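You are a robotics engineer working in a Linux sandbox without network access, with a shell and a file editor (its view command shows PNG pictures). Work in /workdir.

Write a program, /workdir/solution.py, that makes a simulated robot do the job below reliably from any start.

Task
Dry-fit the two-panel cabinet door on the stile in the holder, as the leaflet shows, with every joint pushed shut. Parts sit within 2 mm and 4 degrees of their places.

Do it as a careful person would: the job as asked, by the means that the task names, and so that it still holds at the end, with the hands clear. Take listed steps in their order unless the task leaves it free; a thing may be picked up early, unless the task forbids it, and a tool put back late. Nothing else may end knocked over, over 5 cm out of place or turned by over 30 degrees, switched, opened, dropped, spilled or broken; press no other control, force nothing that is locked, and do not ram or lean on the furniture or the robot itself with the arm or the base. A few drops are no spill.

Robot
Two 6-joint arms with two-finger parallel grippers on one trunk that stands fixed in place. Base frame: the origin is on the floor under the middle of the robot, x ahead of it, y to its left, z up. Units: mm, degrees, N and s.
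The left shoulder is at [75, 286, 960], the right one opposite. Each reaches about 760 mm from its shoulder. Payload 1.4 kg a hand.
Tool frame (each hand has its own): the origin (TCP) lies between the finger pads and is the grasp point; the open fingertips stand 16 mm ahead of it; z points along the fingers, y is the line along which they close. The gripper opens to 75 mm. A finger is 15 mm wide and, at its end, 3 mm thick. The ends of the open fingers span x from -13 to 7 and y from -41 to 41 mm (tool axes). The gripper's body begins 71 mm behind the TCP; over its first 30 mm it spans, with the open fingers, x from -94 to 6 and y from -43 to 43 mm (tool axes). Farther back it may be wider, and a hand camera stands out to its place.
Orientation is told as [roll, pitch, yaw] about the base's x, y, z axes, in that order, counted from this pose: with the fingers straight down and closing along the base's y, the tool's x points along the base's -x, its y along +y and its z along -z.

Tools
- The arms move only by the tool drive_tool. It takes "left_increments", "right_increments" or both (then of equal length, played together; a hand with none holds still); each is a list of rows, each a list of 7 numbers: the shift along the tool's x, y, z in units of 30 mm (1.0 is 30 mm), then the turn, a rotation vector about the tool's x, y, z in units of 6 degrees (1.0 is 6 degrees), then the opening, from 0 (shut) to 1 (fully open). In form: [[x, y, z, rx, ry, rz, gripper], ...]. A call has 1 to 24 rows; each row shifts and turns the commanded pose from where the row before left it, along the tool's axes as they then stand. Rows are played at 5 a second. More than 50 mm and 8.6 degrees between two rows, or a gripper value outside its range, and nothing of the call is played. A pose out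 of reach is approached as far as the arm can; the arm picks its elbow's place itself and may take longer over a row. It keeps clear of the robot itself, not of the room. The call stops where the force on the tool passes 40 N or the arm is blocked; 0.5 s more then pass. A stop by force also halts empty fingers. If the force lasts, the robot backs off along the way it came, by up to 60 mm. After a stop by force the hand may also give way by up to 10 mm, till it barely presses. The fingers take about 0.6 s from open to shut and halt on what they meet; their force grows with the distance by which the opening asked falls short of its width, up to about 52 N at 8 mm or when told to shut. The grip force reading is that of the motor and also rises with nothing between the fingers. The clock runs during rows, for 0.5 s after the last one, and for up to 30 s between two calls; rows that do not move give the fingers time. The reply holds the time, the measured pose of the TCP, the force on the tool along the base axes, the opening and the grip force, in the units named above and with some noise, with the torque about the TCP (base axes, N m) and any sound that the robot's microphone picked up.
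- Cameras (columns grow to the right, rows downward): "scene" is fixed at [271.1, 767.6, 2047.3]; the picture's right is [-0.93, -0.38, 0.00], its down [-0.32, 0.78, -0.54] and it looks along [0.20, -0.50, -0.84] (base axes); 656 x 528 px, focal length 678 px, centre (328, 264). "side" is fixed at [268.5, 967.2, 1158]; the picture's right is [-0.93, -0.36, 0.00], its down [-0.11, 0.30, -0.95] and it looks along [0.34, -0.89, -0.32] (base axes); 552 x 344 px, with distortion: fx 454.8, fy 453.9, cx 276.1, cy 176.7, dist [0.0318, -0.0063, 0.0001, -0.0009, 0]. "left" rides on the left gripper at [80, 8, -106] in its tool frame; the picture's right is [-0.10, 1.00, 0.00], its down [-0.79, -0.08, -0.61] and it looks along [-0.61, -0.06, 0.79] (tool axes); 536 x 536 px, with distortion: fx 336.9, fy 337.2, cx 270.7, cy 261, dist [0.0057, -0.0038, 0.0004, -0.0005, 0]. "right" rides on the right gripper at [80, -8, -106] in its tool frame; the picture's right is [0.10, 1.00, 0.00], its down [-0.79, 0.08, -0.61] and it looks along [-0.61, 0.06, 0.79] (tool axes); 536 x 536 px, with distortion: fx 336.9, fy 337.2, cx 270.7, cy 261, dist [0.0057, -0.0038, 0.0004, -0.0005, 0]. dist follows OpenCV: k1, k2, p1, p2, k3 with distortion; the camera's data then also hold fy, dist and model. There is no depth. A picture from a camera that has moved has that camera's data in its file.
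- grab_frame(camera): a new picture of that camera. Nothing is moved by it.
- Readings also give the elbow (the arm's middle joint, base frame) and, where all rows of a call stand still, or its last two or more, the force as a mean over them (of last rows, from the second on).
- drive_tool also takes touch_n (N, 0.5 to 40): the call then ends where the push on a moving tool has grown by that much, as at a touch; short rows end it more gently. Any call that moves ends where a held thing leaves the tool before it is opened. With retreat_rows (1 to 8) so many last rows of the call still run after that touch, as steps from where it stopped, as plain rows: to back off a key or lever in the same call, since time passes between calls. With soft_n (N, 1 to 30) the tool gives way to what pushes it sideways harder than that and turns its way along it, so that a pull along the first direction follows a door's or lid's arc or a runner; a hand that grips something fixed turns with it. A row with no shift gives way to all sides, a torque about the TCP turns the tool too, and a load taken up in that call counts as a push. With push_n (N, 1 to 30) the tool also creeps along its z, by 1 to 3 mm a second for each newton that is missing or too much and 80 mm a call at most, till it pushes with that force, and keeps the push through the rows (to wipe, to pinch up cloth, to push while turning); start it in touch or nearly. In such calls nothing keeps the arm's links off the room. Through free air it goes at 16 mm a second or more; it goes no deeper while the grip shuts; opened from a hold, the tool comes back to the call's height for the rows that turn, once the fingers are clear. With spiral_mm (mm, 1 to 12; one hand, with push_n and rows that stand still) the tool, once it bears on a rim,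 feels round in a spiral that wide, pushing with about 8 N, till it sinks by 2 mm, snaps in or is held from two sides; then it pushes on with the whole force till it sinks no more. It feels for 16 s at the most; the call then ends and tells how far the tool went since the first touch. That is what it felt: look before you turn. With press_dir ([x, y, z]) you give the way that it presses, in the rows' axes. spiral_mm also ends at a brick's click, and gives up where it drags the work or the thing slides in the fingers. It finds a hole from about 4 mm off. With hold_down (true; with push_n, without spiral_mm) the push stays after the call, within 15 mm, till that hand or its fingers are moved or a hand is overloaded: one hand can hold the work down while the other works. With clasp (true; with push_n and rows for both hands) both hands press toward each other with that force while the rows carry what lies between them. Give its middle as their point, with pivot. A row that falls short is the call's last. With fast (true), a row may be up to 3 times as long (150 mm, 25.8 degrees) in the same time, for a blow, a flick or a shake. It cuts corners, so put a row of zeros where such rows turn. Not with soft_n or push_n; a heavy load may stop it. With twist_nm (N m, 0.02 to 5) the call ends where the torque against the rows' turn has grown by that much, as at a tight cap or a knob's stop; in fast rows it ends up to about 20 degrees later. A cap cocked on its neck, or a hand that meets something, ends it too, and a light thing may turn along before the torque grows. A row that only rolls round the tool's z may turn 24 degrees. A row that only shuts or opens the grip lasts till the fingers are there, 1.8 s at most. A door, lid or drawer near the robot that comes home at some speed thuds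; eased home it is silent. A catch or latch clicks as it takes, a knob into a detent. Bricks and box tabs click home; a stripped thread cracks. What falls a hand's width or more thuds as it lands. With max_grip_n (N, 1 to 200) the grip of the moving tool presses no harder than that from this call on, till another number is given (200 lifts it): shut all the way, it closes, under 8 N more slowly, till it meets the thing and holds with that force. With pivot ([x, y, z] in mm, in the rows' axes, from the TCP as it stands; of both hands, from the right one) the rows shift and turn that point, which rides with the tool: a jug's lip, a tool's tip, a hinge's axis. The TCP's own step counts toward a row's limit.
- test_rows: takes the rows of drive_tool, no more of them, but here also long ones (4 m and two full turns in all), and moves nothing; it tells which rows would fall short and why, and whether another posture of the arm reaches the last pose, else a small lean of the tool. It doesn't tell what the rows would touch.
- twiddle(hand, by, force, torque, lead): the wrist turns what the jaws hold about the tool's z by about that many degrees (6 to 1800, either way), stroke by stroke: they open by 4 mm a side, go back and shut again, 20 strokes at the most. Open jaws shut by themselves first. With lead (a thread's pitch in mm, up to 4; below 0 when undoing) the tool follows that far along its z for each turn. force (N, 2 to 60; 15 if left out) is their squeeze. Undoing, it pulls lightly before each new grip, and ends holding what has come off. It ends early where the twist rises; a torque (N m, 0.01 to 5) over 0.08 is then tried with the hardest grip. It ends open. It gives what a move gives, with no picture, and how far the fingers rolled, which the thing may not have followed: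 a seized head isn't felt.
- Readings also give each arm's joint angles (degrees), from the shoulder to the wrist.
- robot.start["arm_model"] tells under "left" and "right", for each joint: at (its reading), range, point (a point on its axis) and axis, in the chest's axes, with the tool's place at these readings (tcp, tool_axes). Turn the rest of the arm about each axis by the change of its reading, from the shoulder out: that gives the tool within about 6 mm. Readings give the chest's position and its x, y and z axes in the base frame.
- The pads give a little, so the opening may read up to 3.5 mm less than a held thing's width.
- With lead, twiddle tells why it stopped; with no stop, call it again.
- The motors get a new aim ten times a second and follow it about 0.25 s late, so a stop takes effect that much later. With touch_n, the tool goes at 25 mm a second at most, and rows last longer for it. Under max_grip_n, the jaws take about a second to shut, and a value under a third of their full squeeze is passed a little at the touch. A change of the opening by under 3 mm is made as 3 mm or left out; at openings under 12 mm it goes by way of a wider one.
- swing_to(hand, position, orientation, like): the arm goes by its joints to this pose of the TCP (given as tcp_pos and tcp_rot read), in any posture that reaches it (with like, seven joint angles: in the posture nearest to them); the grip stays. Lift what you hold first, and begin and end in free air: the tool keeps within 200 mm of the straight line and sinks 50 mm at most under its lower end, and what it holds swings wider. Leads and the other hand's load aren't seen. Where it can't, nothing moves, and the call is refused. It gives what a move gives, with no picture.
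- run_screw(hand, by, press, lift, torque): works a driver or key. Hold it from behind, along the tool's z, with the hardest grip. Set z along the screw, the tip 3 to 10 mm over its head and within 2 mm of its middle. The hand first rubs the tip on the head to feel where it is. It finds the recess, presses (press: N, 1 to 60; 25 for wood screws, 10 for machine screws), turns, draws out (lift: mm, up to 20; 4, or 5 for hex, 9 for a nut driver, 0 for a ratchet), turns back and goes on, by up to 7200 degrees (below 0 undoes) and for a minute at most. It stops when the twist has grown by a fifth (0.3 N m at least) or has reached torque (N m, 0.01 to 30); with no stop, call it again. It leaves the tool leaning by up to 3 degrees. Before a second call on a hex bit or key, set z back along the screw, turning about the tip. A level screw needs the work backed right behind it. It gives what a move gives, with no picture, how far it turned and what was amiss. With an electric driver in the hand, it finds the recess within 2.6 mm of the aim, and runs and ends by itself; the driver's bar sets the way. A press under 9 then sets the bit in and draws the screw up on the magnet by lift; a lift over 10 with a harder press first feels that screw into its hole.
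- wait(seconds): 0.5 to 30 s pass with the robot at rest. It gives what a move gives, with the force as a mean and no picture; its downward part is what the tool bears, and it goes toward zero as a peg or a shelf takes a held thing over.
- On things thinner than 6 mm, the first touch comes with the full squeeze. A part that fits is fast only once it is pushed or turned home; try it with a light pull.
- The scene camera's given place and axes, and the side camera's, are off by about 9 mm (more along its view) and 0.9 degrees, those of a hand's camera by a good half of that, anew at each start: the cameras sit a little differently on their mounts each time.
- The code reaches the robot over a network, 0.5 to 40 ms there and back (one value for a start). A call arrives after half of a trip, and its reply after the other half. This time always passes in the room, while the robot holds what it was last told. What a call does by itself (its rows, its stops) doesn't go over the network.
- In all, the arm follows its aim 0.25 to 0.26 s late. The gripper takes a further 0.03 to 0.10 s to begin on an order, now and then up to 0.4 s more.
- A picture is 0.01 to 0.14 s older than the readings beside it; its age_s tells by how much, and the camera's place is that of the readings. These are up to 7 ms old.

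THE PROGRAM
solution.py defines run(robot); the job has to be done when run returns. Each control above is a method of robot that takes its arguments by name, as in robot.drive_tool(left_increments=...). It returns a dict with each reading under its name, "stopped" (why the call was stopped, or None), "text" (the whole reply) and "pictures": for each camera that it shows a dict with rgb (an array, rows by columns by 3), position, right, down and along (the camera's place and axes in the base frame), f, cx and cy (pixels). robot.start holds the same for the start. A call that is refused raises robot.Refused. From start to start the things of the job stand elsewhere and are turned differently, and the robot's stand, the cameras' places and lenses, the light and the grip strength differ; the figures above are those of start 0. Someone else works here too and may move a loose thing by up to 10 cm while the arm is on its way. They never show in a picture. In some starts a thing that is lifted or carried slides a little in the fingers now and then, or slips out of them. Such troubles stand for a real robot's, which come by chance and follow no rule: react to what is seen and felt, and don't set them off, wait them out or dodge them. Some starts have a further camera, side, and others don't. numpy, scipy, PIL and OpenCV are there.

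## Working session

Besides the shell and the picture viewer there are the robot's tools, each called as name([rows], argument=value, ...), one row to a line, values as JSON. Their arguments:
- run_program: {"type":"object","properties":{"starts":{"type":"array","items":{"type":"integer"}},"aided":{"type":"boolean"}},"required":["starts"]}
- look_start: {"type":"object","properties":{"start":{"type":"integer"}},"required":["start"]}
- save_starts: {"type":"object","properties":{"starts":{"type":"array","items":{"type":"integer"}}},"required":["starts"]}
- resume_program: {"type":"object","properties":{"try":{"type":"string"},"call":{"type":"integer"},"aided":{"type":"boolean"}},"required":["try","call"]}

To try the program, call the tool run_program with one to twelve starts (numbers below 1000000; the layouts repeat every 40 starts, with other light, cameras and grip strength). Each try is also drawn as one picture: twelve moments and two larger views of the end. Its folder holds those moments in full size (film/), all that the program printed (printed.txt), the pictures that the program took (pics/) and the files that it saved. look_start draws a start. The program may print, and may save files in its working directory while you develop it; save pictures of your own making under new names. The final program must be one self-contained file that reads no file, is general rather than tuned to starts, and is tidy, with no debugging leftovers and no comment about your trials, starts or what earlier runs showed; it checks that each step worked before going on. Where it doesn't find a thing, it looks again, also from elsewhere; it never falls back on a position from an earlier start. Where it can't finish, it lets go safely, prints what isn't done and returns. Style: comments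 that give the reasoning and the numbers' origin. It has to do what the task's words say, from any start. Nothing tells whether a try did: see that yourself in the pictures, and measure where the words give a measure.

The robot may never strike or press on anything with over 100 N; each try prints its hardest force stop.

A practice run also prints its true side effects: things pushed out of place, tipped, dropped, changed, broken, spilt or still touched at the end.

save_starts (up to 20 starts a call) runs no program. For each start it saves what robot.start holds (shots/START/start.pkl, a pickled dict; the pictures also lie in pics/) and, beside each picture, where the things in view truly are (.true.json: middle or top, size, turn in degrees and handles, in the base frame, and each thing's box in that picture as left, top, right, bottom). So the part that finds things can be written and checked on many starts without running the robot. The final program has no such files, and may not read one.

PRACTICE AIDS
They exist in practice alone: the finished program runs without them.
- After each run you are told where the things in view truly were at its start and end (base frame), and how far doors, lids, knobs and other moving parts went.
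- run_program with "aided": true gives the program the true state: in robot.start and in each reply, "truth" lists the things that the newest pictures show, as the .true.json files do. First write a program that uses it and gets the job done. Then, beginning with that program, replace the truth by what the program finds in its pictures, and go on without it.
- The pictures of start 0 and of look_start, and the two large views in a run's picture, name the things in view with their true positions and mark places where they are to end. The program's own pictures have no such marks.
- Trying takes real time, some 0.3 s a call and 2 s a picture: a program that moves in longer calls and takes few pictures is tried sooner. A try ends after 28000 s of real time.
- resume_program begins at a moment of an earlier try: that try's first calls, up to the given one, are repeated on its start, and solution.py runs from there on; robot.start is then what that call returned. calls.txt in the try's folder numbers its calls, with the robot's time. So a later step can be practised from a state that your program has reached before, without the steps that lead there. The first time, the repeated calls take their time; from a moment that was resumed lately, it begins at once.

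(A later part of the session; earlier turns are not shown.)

```bash
cd /workdir; ls; wc -l src/*.py; ls dev | head -80; cat src/h_plan.py
```

```text
dev
ev
mo
pics
runs
shots
solution.py
src
start0
trc
    99 src/a_geometry.py
   181 src/b_shapes.py
   248 src/c_vision.py
   151 src/d_hand.py
   285 src/e_arm.py
   190 src/f_parts.py
   362 src/g_cell.py
   198 src/h_plan.py
   234 src/i_skills.py
   339 src/j_fitting.py
   372 src/k_finding.py
   140 src/l_job.py
  2799 total
__pycache__
all.py
ba.py
cal_006_start10.pkl
cal_006_start36.pkl
common.py
core.py
ed.py
ex1.py
ex2.py
ex3.py
exlib.py
holders.pkl
hook.py
kin.py
leaf.png
m.png
m2.png
mos0.png
mos1.png
mos_side.png
o1.txt
o2.txt
sim.py
stub.py
t1.py
t10.py
t11.py
t12.py
t13.py
t14.py
t15.py
t16.py
t17.py
t18.py
t19.py
t2.py
t20.py
t21.py
t3.py
t4.py
t5.py
t6.py
t7.py
t8.py
t9.py
tab.py
vis0.py
vk.py


# ---------------------------------------------------------------------------
# Planning: which hand grips a part how, and whether it has to change hands on its way
# ---------------------------------------------------------------------------

HANDOVER = 1.0                          # costs are counted in hand-overs


def cramp(gap, leeway, fine=False):
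    """What it costs to work close to things, or close to the arm's limits."""
    return np.where((gap > 0.5) & (leeway > 1), 0.7 * np.clip(1 - gap / 8, 0, 1)
                    + (1.8 if fine else 0.6) * np.clip(1 - leeway / 35, 0, 1) ** 2, np.inf)


def pick_pose(arm, part, grasp, lean):
    """Where the jaws shut. A leaning hand tips the part into line as it grips and lifts."""
    T = part.T @ grasp
    across = unit(T[..., :3, 1] * (1, 1, 0))
    outward = np.sign((across * (T[..., :3, 3] - (60, 300 * arm.side, 0))).sum(-1, keepdims=True))
    return tipped(T, np.cross(across * outward, Z), lean)


def pick_opening(width, lean):
    return np.minimum(width + 20 + lean / 2, OPEN)


def pick_options(cell, arm, part):
    """The cost of each grasp for taking the part from where it rests, and the lean it needs."""
    grasps = part.kind.grasps
    best, leans = np.full(len(grasps.T), np.inf), np.zeros(len(grasps.T))
    for lean in part.kind.leans:
        T = pick_pose(arm, part, grasps.T, lean)
        q, leeway = arm.solve(np.array([T, T @ shift(z=-grasps.approach / 2),
                                        T @ shift(z=-grasps.approach), shift(z=part.kind.lift) @ T]))
        leeway, cost = leeway.min(0), grasps.cost + (lean / 25) ** 2
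        i = np.flatnonzero((leeway > 1) & (cost < best))
        balls = arm.balls(q[:3, i], pick_opening(grasps.width[i], lean))
        cost = cost[i] + cramp(body_gap(balls, ARM_RADII, cell.obstacles()).min(0), leeway[i])
        leans[i[cost < best[i]]] = lean
        best[i] = np.minimum(best[i], cost)
    return best, leans


def pick_cost(cell, part):
    return min(pick_options(cell, arm, part)[0].min() for arm in cell.arms)


class Fitting:
    """One way to put a part into its seat: turned by a flip, and leaning toward the robot."""

    def __init__(self, seat, flip, lean, hold):
        self.seat, self.flip, self.lean, self.hold = seat, flip, lean, hold
        self.tilt = max(lean, seat.wedge)       # as it arrives
        self.at_mouth = hold > seat.entry - 8

    def tool(self, grasp, height, tilt, beyond=0.0):
        """The tool's pose with the part above its seat, tilted toward the robot about its foot.

        The foot is the near lower edge, `beyond` mm farther from the robot than in the seat.
        """
        seat, half = self.seat, self.seat.kind.shape.half
        T = seat.T
        if seat.rails and height < seat.entry - 8:      # the rails now go along with the part
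            T = seat.upright
            beyond -= np.sin(tilt * DEG) * (height - 8.6) * np.interp(seat.entry - height, (8, 35), (0, 1))
        axis, up = T[:3, 0] * -np.sign(T[1, 0]), upward(T)[:3, 2]
        away = np.cross(up, axis)
        T = pose(EYE, up * height + away * beyond) @ T
        return tipped(T @ self.flip @ grasp, axis, tilt, T[:3, 3] - up * half[2] - away * half[1])


def seat_options(cell, arm, part, seat, grasps):
    """The cost of each grasp for fitting the part, and the way that it would be fitted."""
    best, ways = np.full(len(grasps.T), np.inf), np.full(len(grasps.T), None)
    things = cell.obstacles(part)
    for (lean, hold, extra), flip in itertools.product(seat.ways, part.kind.flips):
        way = Fitting(seat, flip, lean, hold)
        cost = grasps.cost + extra
        i = np.flatnonzero(cost < best)
        G = grasps.T[i]
        last = way.tool(G, hold, lean)
        back = grasps.back[i] * (part.shape is not PANEL)       # a panel drops out of the way
        q, leeway = arm.solve(np.array([last, last @ shift(z=-back), way.tool(G, seat.entry - 2, lean),
                                        way.tool(G, seat.entry + 10, way.tilt)]))
        leeway = leeway.min(0) - 3
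        i, q, leeway = i[leeway > 1], q[:, leeway > 1], leeway[leeway > 1]
        gap = body_gap(arm.balls(q, grasps.width[i] + 6), ARM_RADII, things).min(0)
        cost = cost[i] + cramp(gap, leeway, True) + bool(seat.joints) * arm.give(q[0]) / 25
        ways[i[cost < best[i]]] = way
        best[i] = np.minimum(best[i], cost)
    return best, ways


class Meetings:
    """Random poses of a part in the air over the bench, where both hands may reach it."""

    def __init__(self, cell, part):
        self.cell, self.part, count = cell, part, 700
        x = max(cell.holder.T[0, 3] - 150, 390)
        self.T = pose(Rotation.random(count, random_state=cell.rng).as_matrix(),
                      cell.rng.uniform((x - 30, -70, 860), (x + 40, 70, 1080), (count, 3)))

    def reached(self, arm, grasps):
        return arm.solve(self.T @ grasps.T[:, None])[1] > 20

    def costs(self, giver, given, taken):
        """For every pair of a grasp of the giver and one of the other hand."""
        chances = self.reached(giver, given) @ self.reached(giver.other, taken).T.astype(float)
        cost = np.full(chances.shape, np.inf)
        holding = hand_centres(given.T, given.width + 6)
        taking = hand_centres(taken.T, pick_opening(taken.width, 0) - 6)
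        for i, row in enumerate(chances):
            j = np.flatnonzero(row > 1)
            gap = ball_gap(holding[i], HAND_BALLS[:, 3], taking[j], HAND_BALLS[:, 3])
            cost[i, j] = np.where(gap > 4, HANDOVER + 1 / row[j] + np.clip(1 - gap / 16, 0, 1),
                                  np.inf)
        return cost

    def best(self, giver, given, taken):
        """The part's pose at which one pair of grasps has the most room, or None."""
        taker, kind, things = giver.other, self.part.kind, self.cell.obstacles(self.part)
        (a, a_leeway), (b, b_leeway) = (
            arm.solve(self.T @ G.T @ shift(z=np.linspace(0, -G.approach, 3))[:, None])
            for arm, G in ((giver, given), (taker, taken)))
        leeway = np.minimum(a_leeway, b_leeway).min(0)
        i = np.flatnonzero(leeway > 8)
        a, b = giver.balls(a[:, i], given.width + 8), taker.balls(b[:, i], taken.width + 14)
        part, arms = apply(self.T[i], kind.balls), slice(len(HAND_BALLS), None)
        room = np.minimum.reduce([
            body_gap(a, ARM_RADII, things).min(0), body_gap(b, ARM_RADII, things).min(0),
            body_gap(part, kind.radii, things),
            *(ball_gap(p[0][:, arms], ARM_RADII[arms], q[0], ARM_RADII) for p, q in ((a, b), (b, a))),
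            *(ball_gap(p[0][:, arms], ARM_RADII[arms], part, kind.radii) for p in (a, b))])
        hands = np.minimum(ball_gap(a[0], ARM_RADII, b, ARM_RADII),
                           ball_gap(a, ARM_RADII, b[0], ARM_RADII)).min(0)
        cost = self.T[i, 2, 3] / 200 - np.minimum(room, 45) / 30 - np.minimum(leeway[i], 50) / 50
        cost[(room < 18) | (hands < 2)] = np.inf
        return self.T[i[cost.argmin()]] if np.isfinite(cost).any() else None


def cheapest(cost, count):
    index = np.argsort(cost)[:count]
    return index[np.isfinite(cost[index])]


class Plan:
    """The cheapest chain of grasps from where a part is into its seat; only its start is kept.

    `arm` has or takes the part by `grasp` (leaning by `lean`). It then fits it in the `way`
    given, or else passes it on at the pose `meeting` to the other hand's grasp `taken`.
    """

    def __init__(self, cell, part, seat):
        self.part, grasps, self.cost = part, part.kind.grasps[:], np.inf
        # What has failed is not just repeated: each setback makes the choice more random.
        grasps.cost = grasps.cost + cell.rng.uniform(0, 0.2 * cell.setbacks, len(grasps.cost))
        self.way = self.meeting = None
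        ends = {arm: seat_options(cell, arm, part, seat, grasps) for arm in cell.arms}
        holder = cell.hand_with(part)
        if holder:
            held = Grasps(holder.grasp[None], np.array([holder.width]),
                          np.array([0.5 * max(holder.failures - 1, 0)]), part.kind.way_out(holder.grasp[None]))
            starts = {holder: (held, np.zeros(1), np.zeros(1))}
        else:
            starts = {arm: (grasps, *pick_options(cell, arm, part)) for arm in cell.arms}
        for arm, (first, cost, leans) in starts.items():
            end, ways = seat_options(cell, arm, part, seat, first) if holder else ends[arm]
            i = np.argmin(cost + end)
            if cost[i] + end[i] < self.cost:
                self.cost, self.way = cost[i] + end[i], ways[i]
                self.arm, self.grasp, self.lean = arm, first[i], leans[i]
        meetings = Meetings(cell, part)
        for twice, (arm, (first, cost, leans)) in itertools.product((0, 1), starts.items()):
            end = ends[arm if twice else arm.other][0]
            if cost.min() + end.min() + (1 + twice) * HANDOVER >= self.cost:
                continue
            i, k = cheapest(cost, 12 if twice else 36), cheapest(end, 16 if twice else 48)
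            if twice:
                j = np.arange(len(grasps.T))
                back = meetings.costs(arm, grasps[k], grasps).T + end[k]
            else:
                j, back = k, end[k, None]
            there = cost[i, None] + meetings.costs(arm, first[i], grasps[j]) + grasps.cost[j]
            for _ in range(25):
                total = there + back.min(1)
                a, b = np.unravel_index(total.argmin(), total.shape)
                c = back[b].argmin()
                if total[a, b] >= self.cost:
                    break
                if twice and meetings.best(arm.other, grasps[j[b]], grasps[k[c]]) is None:
                    back[b, c] = np.inf
                elif (meeting := meetings.best(arm, first[i[a]], grasps[j[b]])) is None:
                    there[a, b] = np.inf
                else:
                    self.cost, self.way, self.meeting = total[a, b], None, meeting
                    self.arm, self.grasp, self.lean = arm, first[i[a]], leans[i[a]]
                    self.taken = grasps[j[b]]
```

```bash
cd /workdir; cat src/i_skills.py
```

```text
# ---------------------------------------------------------------------------
# Taking a part, and passing it from hand to hand
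# ---------------------------------------------------------------------------

def clamp(arm, part, width):
    """Shuts the jaws and, if they close on the part, notes how it must now lie between them."""
    before = part.T
    arm.jaws(0)
    if not -4.5 < arm.width - width < 2.5:
        raise Setback(f"the jaws did not close on the {part.name}")
    arm.other.held, part.carrier, part.examined, part.jammed = None, None, False, False
    arm.held, arm.grasp, arm.gripped, arm.failures = part, squared(inv(before) @ arm.tool()), width, 0


def close_in(cell, arm, goal, approach, freedoms):
    """Brings the fingers to a goal in two stages, each after a look."""
    for stop, mm, reach in ((approach - 21, 8, 30), (0, 2, 10)):
        cell.locate([arm], freedoms(mm), reach, 0.38)       # things in the trays show faintly
        off = log6(inv(goal()) @ arm.tool())[:3]
        if norm(off[:2]) > 3:
            arm.move(goal() @ shift(z=off[2]))
        arm.settle(goal() @ shift(z=-stop))


def take(cell, plan, part):
    arm, grasp = plan.arm, plan.grasp

    def goal():
        return pick_pose(arm, part, grasp.T, plan.lean)

    cell.park(arm.other)
    arm.jaws(pick_opening(grasp.width, plan.lean))
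    cell.travel(arm, goal() @ shift(z=-grasp.approach))
    cell.group(part)[0].examined = False        # until the close look has borne it out
    close_in(cell, arm, goal, grasp.approach, lambda mm: cell.loose(part, mm))
    cell.group(part)[0].examined = True
    lifted = shift(z=part.kind.lift) @ goal()
    clamp(arm, part, grasp.width)
    say('clamped', arm.width, log6(inv(grasp.T) @ arm.grasp))
    arm.move(lifted)
    cell.look([arm], [cell.in_jaws(arm)], 20)


def hand_over(cell, plan, part):
    giver, taker, taken = plan.arm, plan.arm.other, plan.taken
    if ball_gap(giver.balls(giver.solve(plan.meeting @ giver.grasp)[0]), ARM_RADII,
                taker.balls(), ARM_RADII) < 60:
        cell.park(taker)
    cell.travel(giver, plan.meeting @ giver.grasp)
    taker.jaws(pick_opening(taken.width, 0) - 4)
    cell.travel(taker, part.T @ taken.T @ shift(z=-taken.approach))
    close_in(cell, taker, lambda: part.T @ taken.T, taken.approach,
             lambda mm: [in_space(part, mm, mm / 2)])
    clamp(taker, part, taken.width)
    draw_back(giver, part)
    cell.look([taker], [cell.in_jaws(taker)], 20)


def put_down(cell, arm):
    """Lays the held part on a free spot of the bench, as flat as the grasp allows."""
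    part, count = arm.held, 3000
    R = (rz(cell.rng.uniform(0, 360, count)) @ rx(15 * cell.rng.integers(24, size=count))
         @ ry(90 * cell.rng.integers(4, size=count)))
    places = cell.holder.T[:3, 3] + cell.rng.uniform((-190, -500, 0), (100, 500, 0), (count, 3))
    places[:, 2] = TABLE + np.abs(R[:, 2]) @ part.shape.half
    T = pose(R, places)
    q, leeway = arm.solve(np.array([T, shift(z=30) @ T]) @ arm.grasp)
    i = np.flatnonzero(leeway.min(0) > 5)
    room = body_gap(apply(T[i], part.kind.balls), part.kind.radii, cell.obstacles(part), bench=False)
    gap = body_gap(arm.balls(q[0, i], arm.width + 14), ARM_RADII, cell.obstacles(part))
    cost = places[i, 2] / 5 - room / 20 + cramp(np.minimum(gap, room - 8), leeway.min(0)[i])
    if not np.isfinite(cost).any():
        raise Setback(f"there is no room to put the {part.name} down")
    goal = T[i[cost.argmin()]] @ arm.grasp
    cell.park(arm.other)
    cell.travel(arm, shift(z=30) @ goal)
    arm.move(shift(z=-2) @ goal, speed=4)
    let_go(arm)


def draw_back(arm, part):
    arm.jaws(arm.width + 15)
    arm.move(arm.tool() @ shift(z=-part.kind.way_out(arm.grasp) - 3))


def let_go(arm):
    part, arm.held = arm.held, None
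    arm.relax()
    draw_back(arm, part)


# ---------------------------------------------------------------------------
# Sliding the stand round where no hand gets in line with its panels, and back again
# ---------------------------------------------------------------------------

GRIP_RADIUS = 75.0      # of the stand's friction on the bench: 50 if spread evenly, 90 at the corners
SHORT = 22.0            # the fingers start this far from what they are to push


class Stroke:
    """A push with the shut fingers along `way`, at one of some spots above each other.

    All is given in the stand's frame. The stand turns about a fixed pivot, and the hand turns with it. `bearing` is the point
    of the tool that pushes, and R are the turns of the tool that would do, relative to the stand.
    """

    def __init__(self, stand, spots, way, bearing, R):
        self.stand, self.way, self.bearing = stand, way, bearing
        self.lever = np.cross(spots[0], way)[2]
        self.pivot = np.cross(Z, way) * GRIP_RADIUS ** 2 / self.lever
        self.hands = np.vstack([pose(R, spot - R @ bearing) for spot in spots])

    def place(self, angle):
        return self.stand.T @ about(self.pivot, rz(angle * np.sign(self.lever)))

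    def choose_hand(self, cell, angle):
        """The cost of pushing this far, with the arm and the pose that are best for it."""
        group = cell.group(self.stand)
        others, places = cell.obstacles(*group), [self.place(a) for a in np.linspace(0, angle, 5)]
        rim = np.column_stack(grid(np.linspace(-65, 65, 6), np.linspace(-40, 40, 4), [0]))
        room = body_gap(apply(np.array(places), rim), np.full(len(rim), 12), others, bench=False)
        if room[1:].min() < min(room[0], 6):
            return np.inf, None, None
        start = self.stand.T @ shift(*-SHORT * self.way) @ self.hands
        poses = np.array([start @ shift(z=-35), start, *(T @ self.hands for T in places[1:]),
                          places[-1] @ self.hands @ shift(z=-40)])
        options = []
        for arm in cell.arms:
            q, leeway = arm.solve(poses)
            i = np.flatnonzero(leeway.min(0) > 4)
            balls, cost = arm.balls(q[:, i], 0), np.full(len(self.hands), np.inf)
            cost[i] = cramp(np.minimum(body_gap(balls, ARM_RADII, others).min(0) - 4,
                                       body_gap(balls[:2], ARM_RADII, group).min(0)), leeway.min(0)[i])
            options.append((cost.min(), arm, self.hands[cost.argmin()]))
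        return min(options, key=lambda option: option[0])

    def play(self, cell, arm, hand, angle):
        stand, short = self.stand, shift(*-SHORT * self.way) @ hand
        cell.park(arm.other)
        cell.shut(arm)
        cell.travel(arm, stand.T @ short @ shift(z=-40))
        stand.examined = False
        close_in(cell, arm, lambda: stand.T @ short, 40, lambda mm: cell.loose(stand, mm))
        places = np.array([self.place(a) for a in np.linspace(0, angle, 8)])
        group, motion = cell.group(stand), places[-1] @ inv(stand.T)
        # It takes about 2 N to slide the stand.
        arm.through(list(arm.solve(places @ hand)[0]), 6, point=self.bearing,
                    force=2 * places[4, :3, :3] @ self.way)
        for body in group:
            body.T = motion @ body.T
        say('stroke', angle, log6(stand.T), log6(inv(stand.T @ hand) @ arm.tool()))
        clear = shift(*-6 * stand.T[:3, :3] @ self.way) @ arm.tool()
        arm.move(clear)
        arm.move(clear @ shift(z=-40))


def pointing(headings, dips, rolls):
    """Turns of the tool with the fingers pointing one way and dipping, the jaws level at roll 0."""
    heading, dip, roll = grid(headings, dips, rolls)
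    return rz(heading) @ ry(dip - 90) @ DOWN @ rz(roll)


def hooks(cell, stand):
    """The fingers reach in behind a panel's upright edge and draw it along, too low to tip it."""
    for panel, end, face, slant in itertools.product(cell.group(stand)[1:], (-1, 1), (-1, 1),
                                                     (25, 40, 52, 64)):
        fingers = rz(-end * face * slant) @ (-end * X)
        way = np.cross(Z, fingers) * end * face
        R = pointing([np.arctan2(fingers[1], fingers[0]) / DEG], range(0, 61, 15), (-90, 0, 90, 180))
        # The fingers taper steeply on the side away from the camera, and would slip off there.
        yield Stroke(stand, apply(inv(stand.T) @ panel.T, [(60 * end, 0, z) for z in (-25, -5, 20)]),
                     way, np.array([0, 0, -3.0]), R[R[:, :, 0] @ way > -0.5])


def pokes(stand):
    """The fingertips push on one of the stand's sides, near a corner."""
    for axis, side, end, slant in itertools.product((0, 1), (-1, 1), (-0.7, -0.35, 0.35, 0.7), (-20, 0, 20)):
        way = rz(slant) @ EYE[axis] * -side
        yield Stroke(stand, [STAND.half * (side * EYE[axis] + end * EYE[1 - axis]) + 4 * Z], way,
                     np.array([0, 0, 14.0]), pointing(np.arctan2(way[1], way[0]) / DEG + np.arange(-60, 61, 20),
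                                                      (25, 40, 55, 70), (-90, 0, 90, 180)))


def slide_stand(cell, stand, strokes, angles, fault, enough):
    """Plays the stroke that leaves the least fault in the stand's place, if that is an improvement."""
    best, choice = fault(stand.T) - 0.1, None
    for angle in angles:
        for stroke in strokes:
            cost, arm, hand = stroke.choose_hand(cell, angle)
            if np.isfinite(cost) and (total := cost / 3 + fault(stroke.place(angle))) < best:
                best, choice = total, (stroke, arm, hand, angle)
        if best < enough:
            break
    if not choice:
        raise Setback("the stand cannot be slid round")
    say('slide', '%.2f' % best, choice[1].name, choice[3], choice[0].way, choice[0].pivot, log6(choice[2]))
    choice[0].play(cell, *choice[1:])


def bring_round(cell, stand):
    group = cell.group(stand)

    def fault(T):
        """What it would cost to take the panels out one after the other."""
        before, motion, total = [body.T for body in group], T @ inv(stand.T), 0
        for body in group:
            body.T = motion @ body.T
        for panel in group[1:]:
            reach = max(arm.solve(panel.T @ PANEL_KIND.grasps.T)[1].max() for arm in cell.arms)
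            total += min(pick_cost(cell, panel), 1.5) + max(30 - reach, 0) / 50
        for body, T in zip(group, before):
            body.T = T
        return total

    cell.displaced.setdefault(stand, stand.T)
    slide_stand(cell, stand, list(hooks(cell, stand)), (15, 24, 35, 45, 55, 65), fault, 0.4)


def put_back(cell):
    """Pushes the stand back to well within the 50 mm and 30 degrees that it may be out of place."""
    for stand, home in cell.displaced.items():
        def fault(T):
            way = log6(inv(home) @ T)
            return np.hypot(norm(way[:2]) / 50, abs((way[5] + 90) % 180 - 90) / 30)

        for _ in range(6):
            survey(cell)
            say('put back', '%.2f' % fault(stand.T), log6(inv(home) @ stand.T))
            if fault(stand.T) < 0.7:
                break
            slide_stand(cell, stand, list(pokes(stand)), (5, 10, 16, 23, 31, 40, 50), fault, 0)
    cell.displaced = {}
```

```bash
cd /workdir; cat src/a_geometry.py src/b_shapes.py src/d_hand.py
```

```text
import contextlib
import copy
import functools
import itertools
import warnings

import cv2
import numpy as np
from scipy.optimize import least_squares
from scipy.sparse.csgraph import dijkstra
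from scipy.spatial import ConvexHull
from scipy.spatial.transform import Rotation

# ---------------------------------------------------------------------------
# Poses: 4 x 4 matrices, millimetres and degrees
# ---------------------------------------------------------------------------

DEG = np.pi / 180
EYE = np.eye(3)
X, Y, Z = EYE
inv = np.linalg.inv
DOWN = np.diag([-1.0, 1.0, -1.0])       # the tool's axes at roll = pitch = yaw = 0


def turn(axis, angle):
    """Rotation by an angle, or by an array of angles, about base axis 0, 1 or 2."""
    angle = np.asarray(angle, float) * DEG
    i, j = (axis + 1) % 3, (axis + 2) % 3
    R = np.zeros(angle.shape + (3, 3))
    R[..., axis, axis] = 1
    R[..., i, i] = R[..., j, j] = np.cos(angle)
    R[..., j, i] = np.sin(angle)
    R[..., i, j] = -np.sin(angle)
    return R


def rx(angle):
    return turn(0, angle)


def ry(angle):
    return turn(1, angle)


def rz(angle):
    return turn(2, angle)


def pose(R=EYE, p=(0, 0, 0)):
    R, p = np.asarray(R, float), np.asarray(p, float)
    T = np.zeros(np.broadcast_shapes(R.shape[:-2], p.shape[:-1]) + (4, 4))
    T[..., :3, :3], T[..., :3, 3], T[..., 3, 3] = R, p, 1
    return T


def shift(x=0.0, y=0.0, z=0.0):
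    return pose(EYE, np.stack(np.broadcast_arrays(x, y, z), -1))


def apply(T, points):
    """Points (n x 3, or a single one) carried by a pose or by a stack of poses."""
    points = np.asarray(points, float)
    if points.ndim == 1:
        return T[..., :3, :3] @ points + T[..., :3, 3]
    return points @ np.swapaxes(T[..., :3, :3], -1, -2) + T[..., None, :3, 3]


def exp6(v):
    """The pose for a shift v[:3] and a rotation vector v[3:]."""
    v = np.asarray(v, float)
    R = Rotation.from_rotvec(v[..., 3:].reshape(-1, 3), degrees=True).as_matrix()
    return pose(R.reshape(v.shape[:-1] + (3, 3)), v[..., :3])


def log6(T):
    turned = Rotation.from_matrix(T[..., :3, :3].reshape(-1, 3, 3)).as_rotvec(degrees=True)
    return np.concatenate([T[..., :3, 3], turned.reshape(T.shape[:-2] + (3,))], -1)


def about(point, R):
    """The motion that turns the room by R about a point."""
    return pose(R, point - R @ point)


def norm(v):
    return np.linalg.norm(v, axis=-1)


def unit(v):
    return v / np.maximum(norm(v), 1e-9)[..., None]


def angle_between(a, b):
    return np.arccos(np.clip((unit(a) * unit(b)).sum(-1), -1, 1)) / DEG


def grid(*axes):
    """Every combination of the given values, one array for each axis."""
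    return [a.ravel().astype(float) for a in np.meshgrid(*axes, indexing="ij")]


# ---------------------------------------------------------------------------
# Shapes: convex pieces (what hides and what collides) and edges (what is seen)
# ---------------------------------------------------------------------------

TABLE = 740.0                           # height of the bench top
PLATE = 12.0                            # thickness of the holder's plate
MORTISES = (-157.5, 0.0, 157.5)         # along a stile, from its middle
BAYS = (-81.5, 81.5)                    # middles of the two panels along a stile


def corners(lo, hi):
    return np.array(list(itertools.product(*zip(lo, hi))), float)


def bounds(points):
    lo, hi = points.min(0), points.max(0)
    return (hi + lo) / 2, (hi - lo) / 2


class Shape:
    """Edges are kept as sample points, each with its tangent and the normals of its two faces."""

    def __init__(self, spacing=4.0, colour="wood"):
        self.spacing, self.colour = spacing, colour
        self.hulls, self.planes, self.rows = [], [], []

    def solid(self, points):
        hull = ConvexHull(points)
        self.hulls.append(np.asarray(points, float)[hull.vertices])
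        self.planes.append(np.unique(hull.equations.round(4), axis=0))
        return self

    def edge(self, a, b, n1, n2, into=(0, 0, 0)):
        """`into` points from the rim of a mortise or groove into that darker hollow."""
        a, b = np.array(a, float), np.array(b, float)
        count = max(round(norm(b - a) / self.spacing), 1)
        for t in (np.arange(count) + 0.5) / count:
            self.rows.append([a + t * (b - a), (b - a) / count, n1, n2, into])

    def box(self, lo, hi):
        ends = np.array([lo, hi], float)
        for k, u, v in itertools.product(range(3), (0, 1), (0, 1)):
            i, j = (k + 1) % 3, (k + 2) % 3
            a = ends[0].copy()
            a[i], a[j] = ends[u, i], ends[v, j]
            b = a.copy()
            b[k] = ends[1, k]
            self.edge(a, b, EYE[i] * (2 * u - 1), EYE[j] * (2 * v - 1))
        return self.solid(corners(lo, hi))

    def hollow(self, x0, x1, half_width, z):
        """The rim of a mortise or groove in the face at height z."""
        normal = Z * np.sign(z)
        for side in (-1, 1):
            y = side * half_width
            self.edge((x0, y, z), (x1, y, z), normal, normal, -side * Y)
        for x, into in ((x0, X), (x1, -X)):
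            self.edge((x, -half_width, z), (x, half_width, z), normal, normal, into)

    def done(self):
        rows = np.array(self.rows, float).reshape(-1, 5, 3)
        self.point, self.step, self.n1, self.n2, self.into = np.swapaxes(rows, 0, 1)
        self.vertices = np.vstack(self.hulls)
        self.middle, self.half = bounds(self.vertices)
        self.boxes = [bounds(hull) for hull in self.hulls]
        return self


def stile_shape():
    """x along the stile, y through its thickness, the mortises in the +z face."""
    shape = Shape().box((-180, -10, -22.5), (180, 10, 22.5))
    for x in MORTISES:
        shape.hollow(x - 10.4, x + 10.4, 4.25, 22.5)
    for x in BAYS:
        shape.hollow(x - 61.5, x + 61.5, 3.45, 22.5)
    return shape.done()


def rail_shape(width, grooves):
    """x across the rail, y through its thickness, z along it; a single groove is on +x."""
    shape, half = Shape(3.0), width / 2
    shape.solid(corners((-half, -10, -65), (half, 10, 65)))
    for sx, sy in itertools.product((-1, 1), (-1, 1)):
        shape.edge((sx * half, sy * 10, -65), (sx * half, sy * 10, 65), sx * X, sy * Y)
        lip, floor = (3.45 * sy, sx * (half - 8.6)) if sx in grooves else (0, None)
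        if lip:
            shape.edge((sx * half, lip, -65), (sx * half, lip, 65), sx * X, sx * X, -sy * Y)
        for sz in (-1, 1):
            z, end = 65 * sz, sz * Z
            shape.edge((0, sy * 10, z), (sx * half, sy * 10, z), sy * Y, end)
            shape.edge((sx * half, lip, z), (sx * half, sy * 10, z), sx * X, end)
            if lip:
                shape.edge((floor, lip, z), (sx * half, lip, z), end, end)
                shape.edge((floor, 0, z), (floor, lip, z), end, end)
    for z in (-65, 65):
        shape.hollow(-10.4, 10.4, 4.25, z)
    return shape.done()


def holder_shape():
    """The origin is where the middle of the seated stile is; the plate's top is 22.5 below."""
    shape, floor = Shape(5.0), -22.5
    shape.box((-197.5, -45, floor - PLATE), (197.5, 45, floor))
    for s in (-1, 1):
        x0, x1 = sorted((80.4 * s, 140 * s))
        shape.box((x0, 10.4, floor), (x1, 33.7, floor + 30))
        shape.box((x0, -33.7, floor), (x1, -10.4, floor + 30))
        x0, x1 = sorted((181.2 * s, 195.4 * s))
        shape.box((x0, -30, floor), (x1, 30, floor + 15.8))
    return shape.done()


def lofted_shape(rings, spacing, colour):
    """A convex solid from a stack of polygons, each with the same number of corners."""
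    ends = [np.tile(unit(a.mean(0) - b.mean(0)), (len(a), 1)) for a, b in (rings[:2], rings[:1:-1])]
    faces = [unit(np.cross(np.roll(a, -1, 0) - a, b - a)) for a, b in zip(rings, rings[1:])]
    faces = [ends[0], *faces, ends[1]]
    shape = Shape(spacing, colour).solid(np.vstack(rings))
    for k, ring in enumerate(rings):
        for i in range(len(ring)):
            shape.edge(ring[i], ring[(i + 1) % len(ring)], faces[k][i], faces[k + 1][i])
            if k + 1 < len(rings):
                shape.edge(ring[i], rings[k + 1][i], faces[k + 1][i - 1], faces[k + 1][i])
    return shape.done()


def tenon_shape():
    """20 x 8 x 39 mm, of eight-sided section, tapering by 1.3 mm toward both ends."""
    def ring(w, t, bevel, z):
        half = [(w, t - bevel), (w - bevel, t), (bevel - w, t), (-w, t - bevel)]
        return np.array([(s * x, s * y, z) for s in (1, -1) for x, y in half])

    return lofted_shape([ring(8.7, 2.8, 1.6, -19.5), ring(10, 4, 2.3, -16.8), ring(10, 4, 2.3, 16.8),
                         ring(8.7, 2.8, 1.6, 19.5)], 2.0, "beech")


def panel_shape():
    """121 x 6 x 144 mm; over the last 4 mm all round, both faces slope to a 3 mm edge."""
    ring = np.array([(1, 0, -1), (-1, 0, -1), (-1, 0, 1), (1, 0, 1)])
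    return lofted_shape([ring * (60.5 - inset, 0, 72 - inset) + y * Y
                         for y, inset in ((-3, 4), (-1.5, 0), (1.5, 0), (3, 4))], 4.0, "orange")


def leaflet_shape():
    """An A3 card that leans back by 30 degrees on a prop; the origin is on the bench."""
    shape = Shape(10.0, "white")
    rim = np.array([(-210, -96, 0), (210, -96, 0), (210, 52, 259), (-210, 52, 259)])
    face = unit(np.cross(rim[1] - rim[0], rim[2] - rim[1]))
    for a, b in zip(rim, np.roll(rim, -1, 0)):
        out = 0.01 * unit(np.cross(b - a, face))
        shape.edge(a, b, out + face, out - face)
    shape.solid(np.vstack([rim, rim - face])).done()
    shape.middle, shape.half = bounds(corners((-210, -96, 0), (210, 97, 265)))
    shape.boxes = [bounds(corners((-210, 0.57 * z - 96, 0), (210, 97 - z / 7, z + 22)))
                   for z in range(0, 250, 22)]
    return shape


def block_shape(size, colour=None):
    half = np.array(size) / 2
    return Shape(colour=colour).box(-half, half).done()


STILE = stile_shape()
NARROW_RAIL = rail_shape(45, (1,))
WIDE_RAIL = rail_shape(56, (-1, 1))
HOLDER = holder_shape()
PANEL = panel_shape()
BLOCK = block_shape((116, 140, 18), "brown")
STAND = block_shape((150, 100, 26), "brown")
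LEAFLET = leaflet_shape()
TENON = tenon_shape()


class Body:
    def __init__(self, name, shape, T, carrier=None):
        self.name, self.shape, self.T = name, shape, T
        self.examined = False           # whether a hand's camera has seen it where it is now
        self.carrier = carrier          # the block or stand that it stands in


# ---------------------------------------------------------------------------
# The robot's own shape and kinematics; side is +1 for the left arm, -1 for the right
# ---------------------------------------------------------------------------

# Joint ranges and link lengths are those of robot.start["arm_model"], without its idle joint;
# the elbow is not taken past straight, nor the wrist to where its axes line up.
LOW = np.array([-148, -88, 16, -88, 10, -118.0])
HIGH = np.array([173, 118, 175, 88, 170, 118.0])
LOWEST, HIGHEST = LOW - (0, 0, 0, 0, 7, 0), HIGH + (0, 0, 0, 0, 7, 0)        # for their aims
UPPER_ARM, FOREARM, ELBOW_CRANK, WRIST = 264.0, 245.0, 60.0, 74.2
TOOL = np.array([44.0, 0, 166])         # from where the last two axes cross to the TCP
OPEN = 75.0
PINCH = np.array([0, 0, 9.0])           # middle of the fingertips' bearing, in the tool's frame
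FINGERTIP = np.array([5.0, 1.63, 16])   # the tip's corner nearest the camera, off the pad's face


def links(side, q):
    """The frames after each joint, and lastly the tool's, for angles q (... x 6)."""
    q = np.moveaxis(np.asarray(q, float), -1, 0)
    frames = [pose(rz(-side * q[0]), (60, 300 * side, 960))]
    for R, step in ((ry(q[1]), (20, 0, 0)), (ry(q[2]), (0, 0, UPPER_ARM)),
                    (ry(q[3]), (-ELBOW_CRANK, 0, FOREARM)),
                    (rx(side * (90 - q[4])), (0, 0, WRIST)),
                    (rz(-side * q[5]), (0, 0, 0)), (EYE, TOOL)):
        frames.append(frames[-1] @ pose(R, step))
    return frames


def forward(side, q):
    return links(side, q)[-1]


def inverse(side, T):
    """The one set of angles for each pose, and how many mm the arm could stretch farther."""
    R = T[..., :3, :3]
    w = T[..., :3, 3] - R @ TOOL - (60, 300 * side, 960)
    heading = np.arctan2(w[..., 1], w[..., 0])
    M = rz(-heading / DEG) @ R
    pitch = (np.arctan2(M[..., 0, 2], M[..., 2, 2]) + 1) % (2 * np.pi) - 1
    out = norm(w[..., :2]) - 20 - WRIST * np.sin(pitch)
    up = w[..., 2] - WRIST * np.cos(pitch)
    fore, span = np.hypot(FOREARM, ELBOW_CRANK), np.hypot(out, up)
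    # The elbow keeps a bend of 9 degrees: a straight arm can no longer be steered along itself.
    bend = np.arccos(np.clip((span ** 2 - UPPER_ARM ** 2 - fore ** 2) / (2 * UPPER_ARM * fore),
                             -1, np.cos(9 * DEG)))
    q2 = np.arctan2(out, up) - np.arctan2(fore * np.sin(bend), UPPER_ARM + fore * np.cos(bend))
    q3 = bend + np.arctan2(ELBOW_CRANK, FOREARM)
    q5 = np.pi / 2 + side * np.arcsin(np.clip(M[..., 1, 2], -1, 1))
    q6 = -side * np.arctan2(M[..., 1, 0], M[..., 1, 1])
    q = np.stack([-side * heading, q2, q3, pitch - q2 - q3, q5, q6], -1)
    return q / DEG, UPPER_ARM + fore - 2 - span


def torques(side, q, points, force):
    """What each joint bears (N m) when the arm exerts a force at a point, or at each of several."""
    frames = links(side, q)
    ways = (-side * Z, Y, Y, Y, -side * X, -side * Z)
    axes = np.array([f[:3, :3] @ way for f, way in zip(frames, ways)])
    levers = points[..., None, :] - np.array([f[:3, 3] for f in frames[:6]])
    return (np.cross(axes, levers) * force[..., None, :]).sum(-1) / 1000


def camera_mount(side):
    """The hand camera's nominal pose in the tool's frame."""
    u, _, v = np.linalg.svd([[-0.10 * side, -0.79, -0.61], [1, -0.08 * side, -0.06 * side],
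                             [0, -0.61, 0.79]])
    return pose(u @ v, (80, 8 * side, -106))


# A finger in slices: z, then from and to along x, then its two faces off the pad's plane.
FINGER = np.array([[16, -6, 5, 0, 3.2], [0, -12, 5.5, 0, 5.5], [-22, -30, 6, 0.5, 13],
                   [-42, -56, 6, 2, 21], [-60, -90, 6, 3, 23]])


@functools.lru_cache(maxsize=None)
def hand_shape(opening):
    """The gripper as it hides things from a camera: two fingers, their rack and the motors."""
    shape = Shape()
    for sign in (-1, 1):
        slices = [corners((x0, sign * (opening / 2 + y0), z), (x1, sign * (opening / 2 + y1), z))
                  for z, x0, x1, y0, y1 in FINGER]
        for a, b in zip(slices, slices[1:]):
            shape.solid(np.vstack([a, b]))
    shape.solid(corners((-92, -44, -86), (5, 44, -62)))
    return shape.solid(corners((-78, -34, -270), (-10, 34, -86))).done()


def hand_balls():
    """The gripper as it collides: rows of x, y, z, radius and the way it moves as the jaws open.

    All but the fingers are a few mm too big, as they need more leeway than the fingertips.
    """
    balls = []
    for z in (14.4, 11, 7, 3, -2, -8, -15, -23, -32, -42, -52):
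        x0, x1, y0, y1 = (np.interp(-z, -FINGER[:, 0], column) for column in FINGER.T[1:])
        r = (y1 - y0) / 2
        for x in np.linspace(x0 + r, x1 - r, 4 if z > -40 else 6):
            balls += [(x, sign * (y0 + r), z, r, sign) for sign in (-1, 1)]
    balls += [(x, y, -75, 17, 0) for x, y in zip(*grid(np.linspace(-80, -8, 5), (-32, -11, 11, 32)))]
    balls += [(-44, 0, z, 36, 0) for z in (-105, -135, -166)] + [(-82, 0, -95, 20, 0)]
    balls += [(x, 0, -125 + x / 10, 9, 0) for x in range(0, 80, 12)]        # the camera's rod
    return np.array(balls + [(86, 0, -114, 24, 0)])                          # the camera


HAND_BALLS = hand_balls()
FINGER_BALLS = HAND_BALLS[:, 4] != 0
# The rest of the arm: the number of the link, then x, y, z and radius in its frame.
LINK_BALLS = np.array([(1, 0, 0, z, 48) for z in (90, 150, 210, 264)]
                      + [(2, -60, 0, z, 46) for z in (30, 85, 140, 195, 245)]
                      + [(3, -25, 0, 35, 45), (3, -62, 0, 74, 38)])
ARM_RADII = np.concatenate([HAND_BALLS[:, 3], LINK_BALLS[:, 4]])


def hand_centres(T, opening):
    spread = np.asarray(opening)[..., None, None] / 2 * np.outer(HAND_BALLS[:, 4], Y)
    return apply(T, HAND_BALLS[:, :3] + spread)


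def box_gaps(centres, radii, T, half):
    """How far balls stay off a box."""
    over = np.abs((centres - T[:3, 3]) @ T[:3, :3]) - half
    return norm(np.maximum(over, 0)) + np.minimum(over.max(-1), 0) - radii


def ball_gap(a, a_radii, b, b_radii):
    """The least gap between two sets of balls, or between stacks of such sets."""
    squares = ((a * a).sum(-1)[..., :, None] + (b * b).sum(-1)[..., None, :]
               - 2 * a @ np.swapaxes(b, -1, -2))
    return (np.sqrt(np.maximum(squares, 0)) - a_radii[:, None] - b_radii).min((-1, -2))


def body_gap(centres, radii, bodies, bench=True):
    """The least gap between each set of balls in a stack and the bodies, up to 60 mm."""
    gap = np.minimum((centres[..., 2] - TABLE - radii).min(-1) if bench else 60, 60)
    gap = gap + np.zeros(centres.shape[:-2])
    flat, radii = centres.reshape(-1, *centres.shape[-2:]), np.asarray(radii, float)
    for body in bodies if len(flat) else ():
        near = box_gaps(flat, radii, body.T @ shift(*body.shape.middle), body.shape.half)
        sets, balls = np.nonzero(near < gap.reshape(-1, 1))
        for middle, half in body.shape.boxes:
            found = box_gaps(flat[sets, balls], radii[balls], body.T @ shift(*middle), half)
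            least = gap.flatten()
            np.minimum.at(least, sets, found)
            gap = least.reshape(gap.shape)
    return gap


def overlaps(points, bodies):
    return body_gap(points, np.zeros(len(points)), bodies, bench=False) < 0
```

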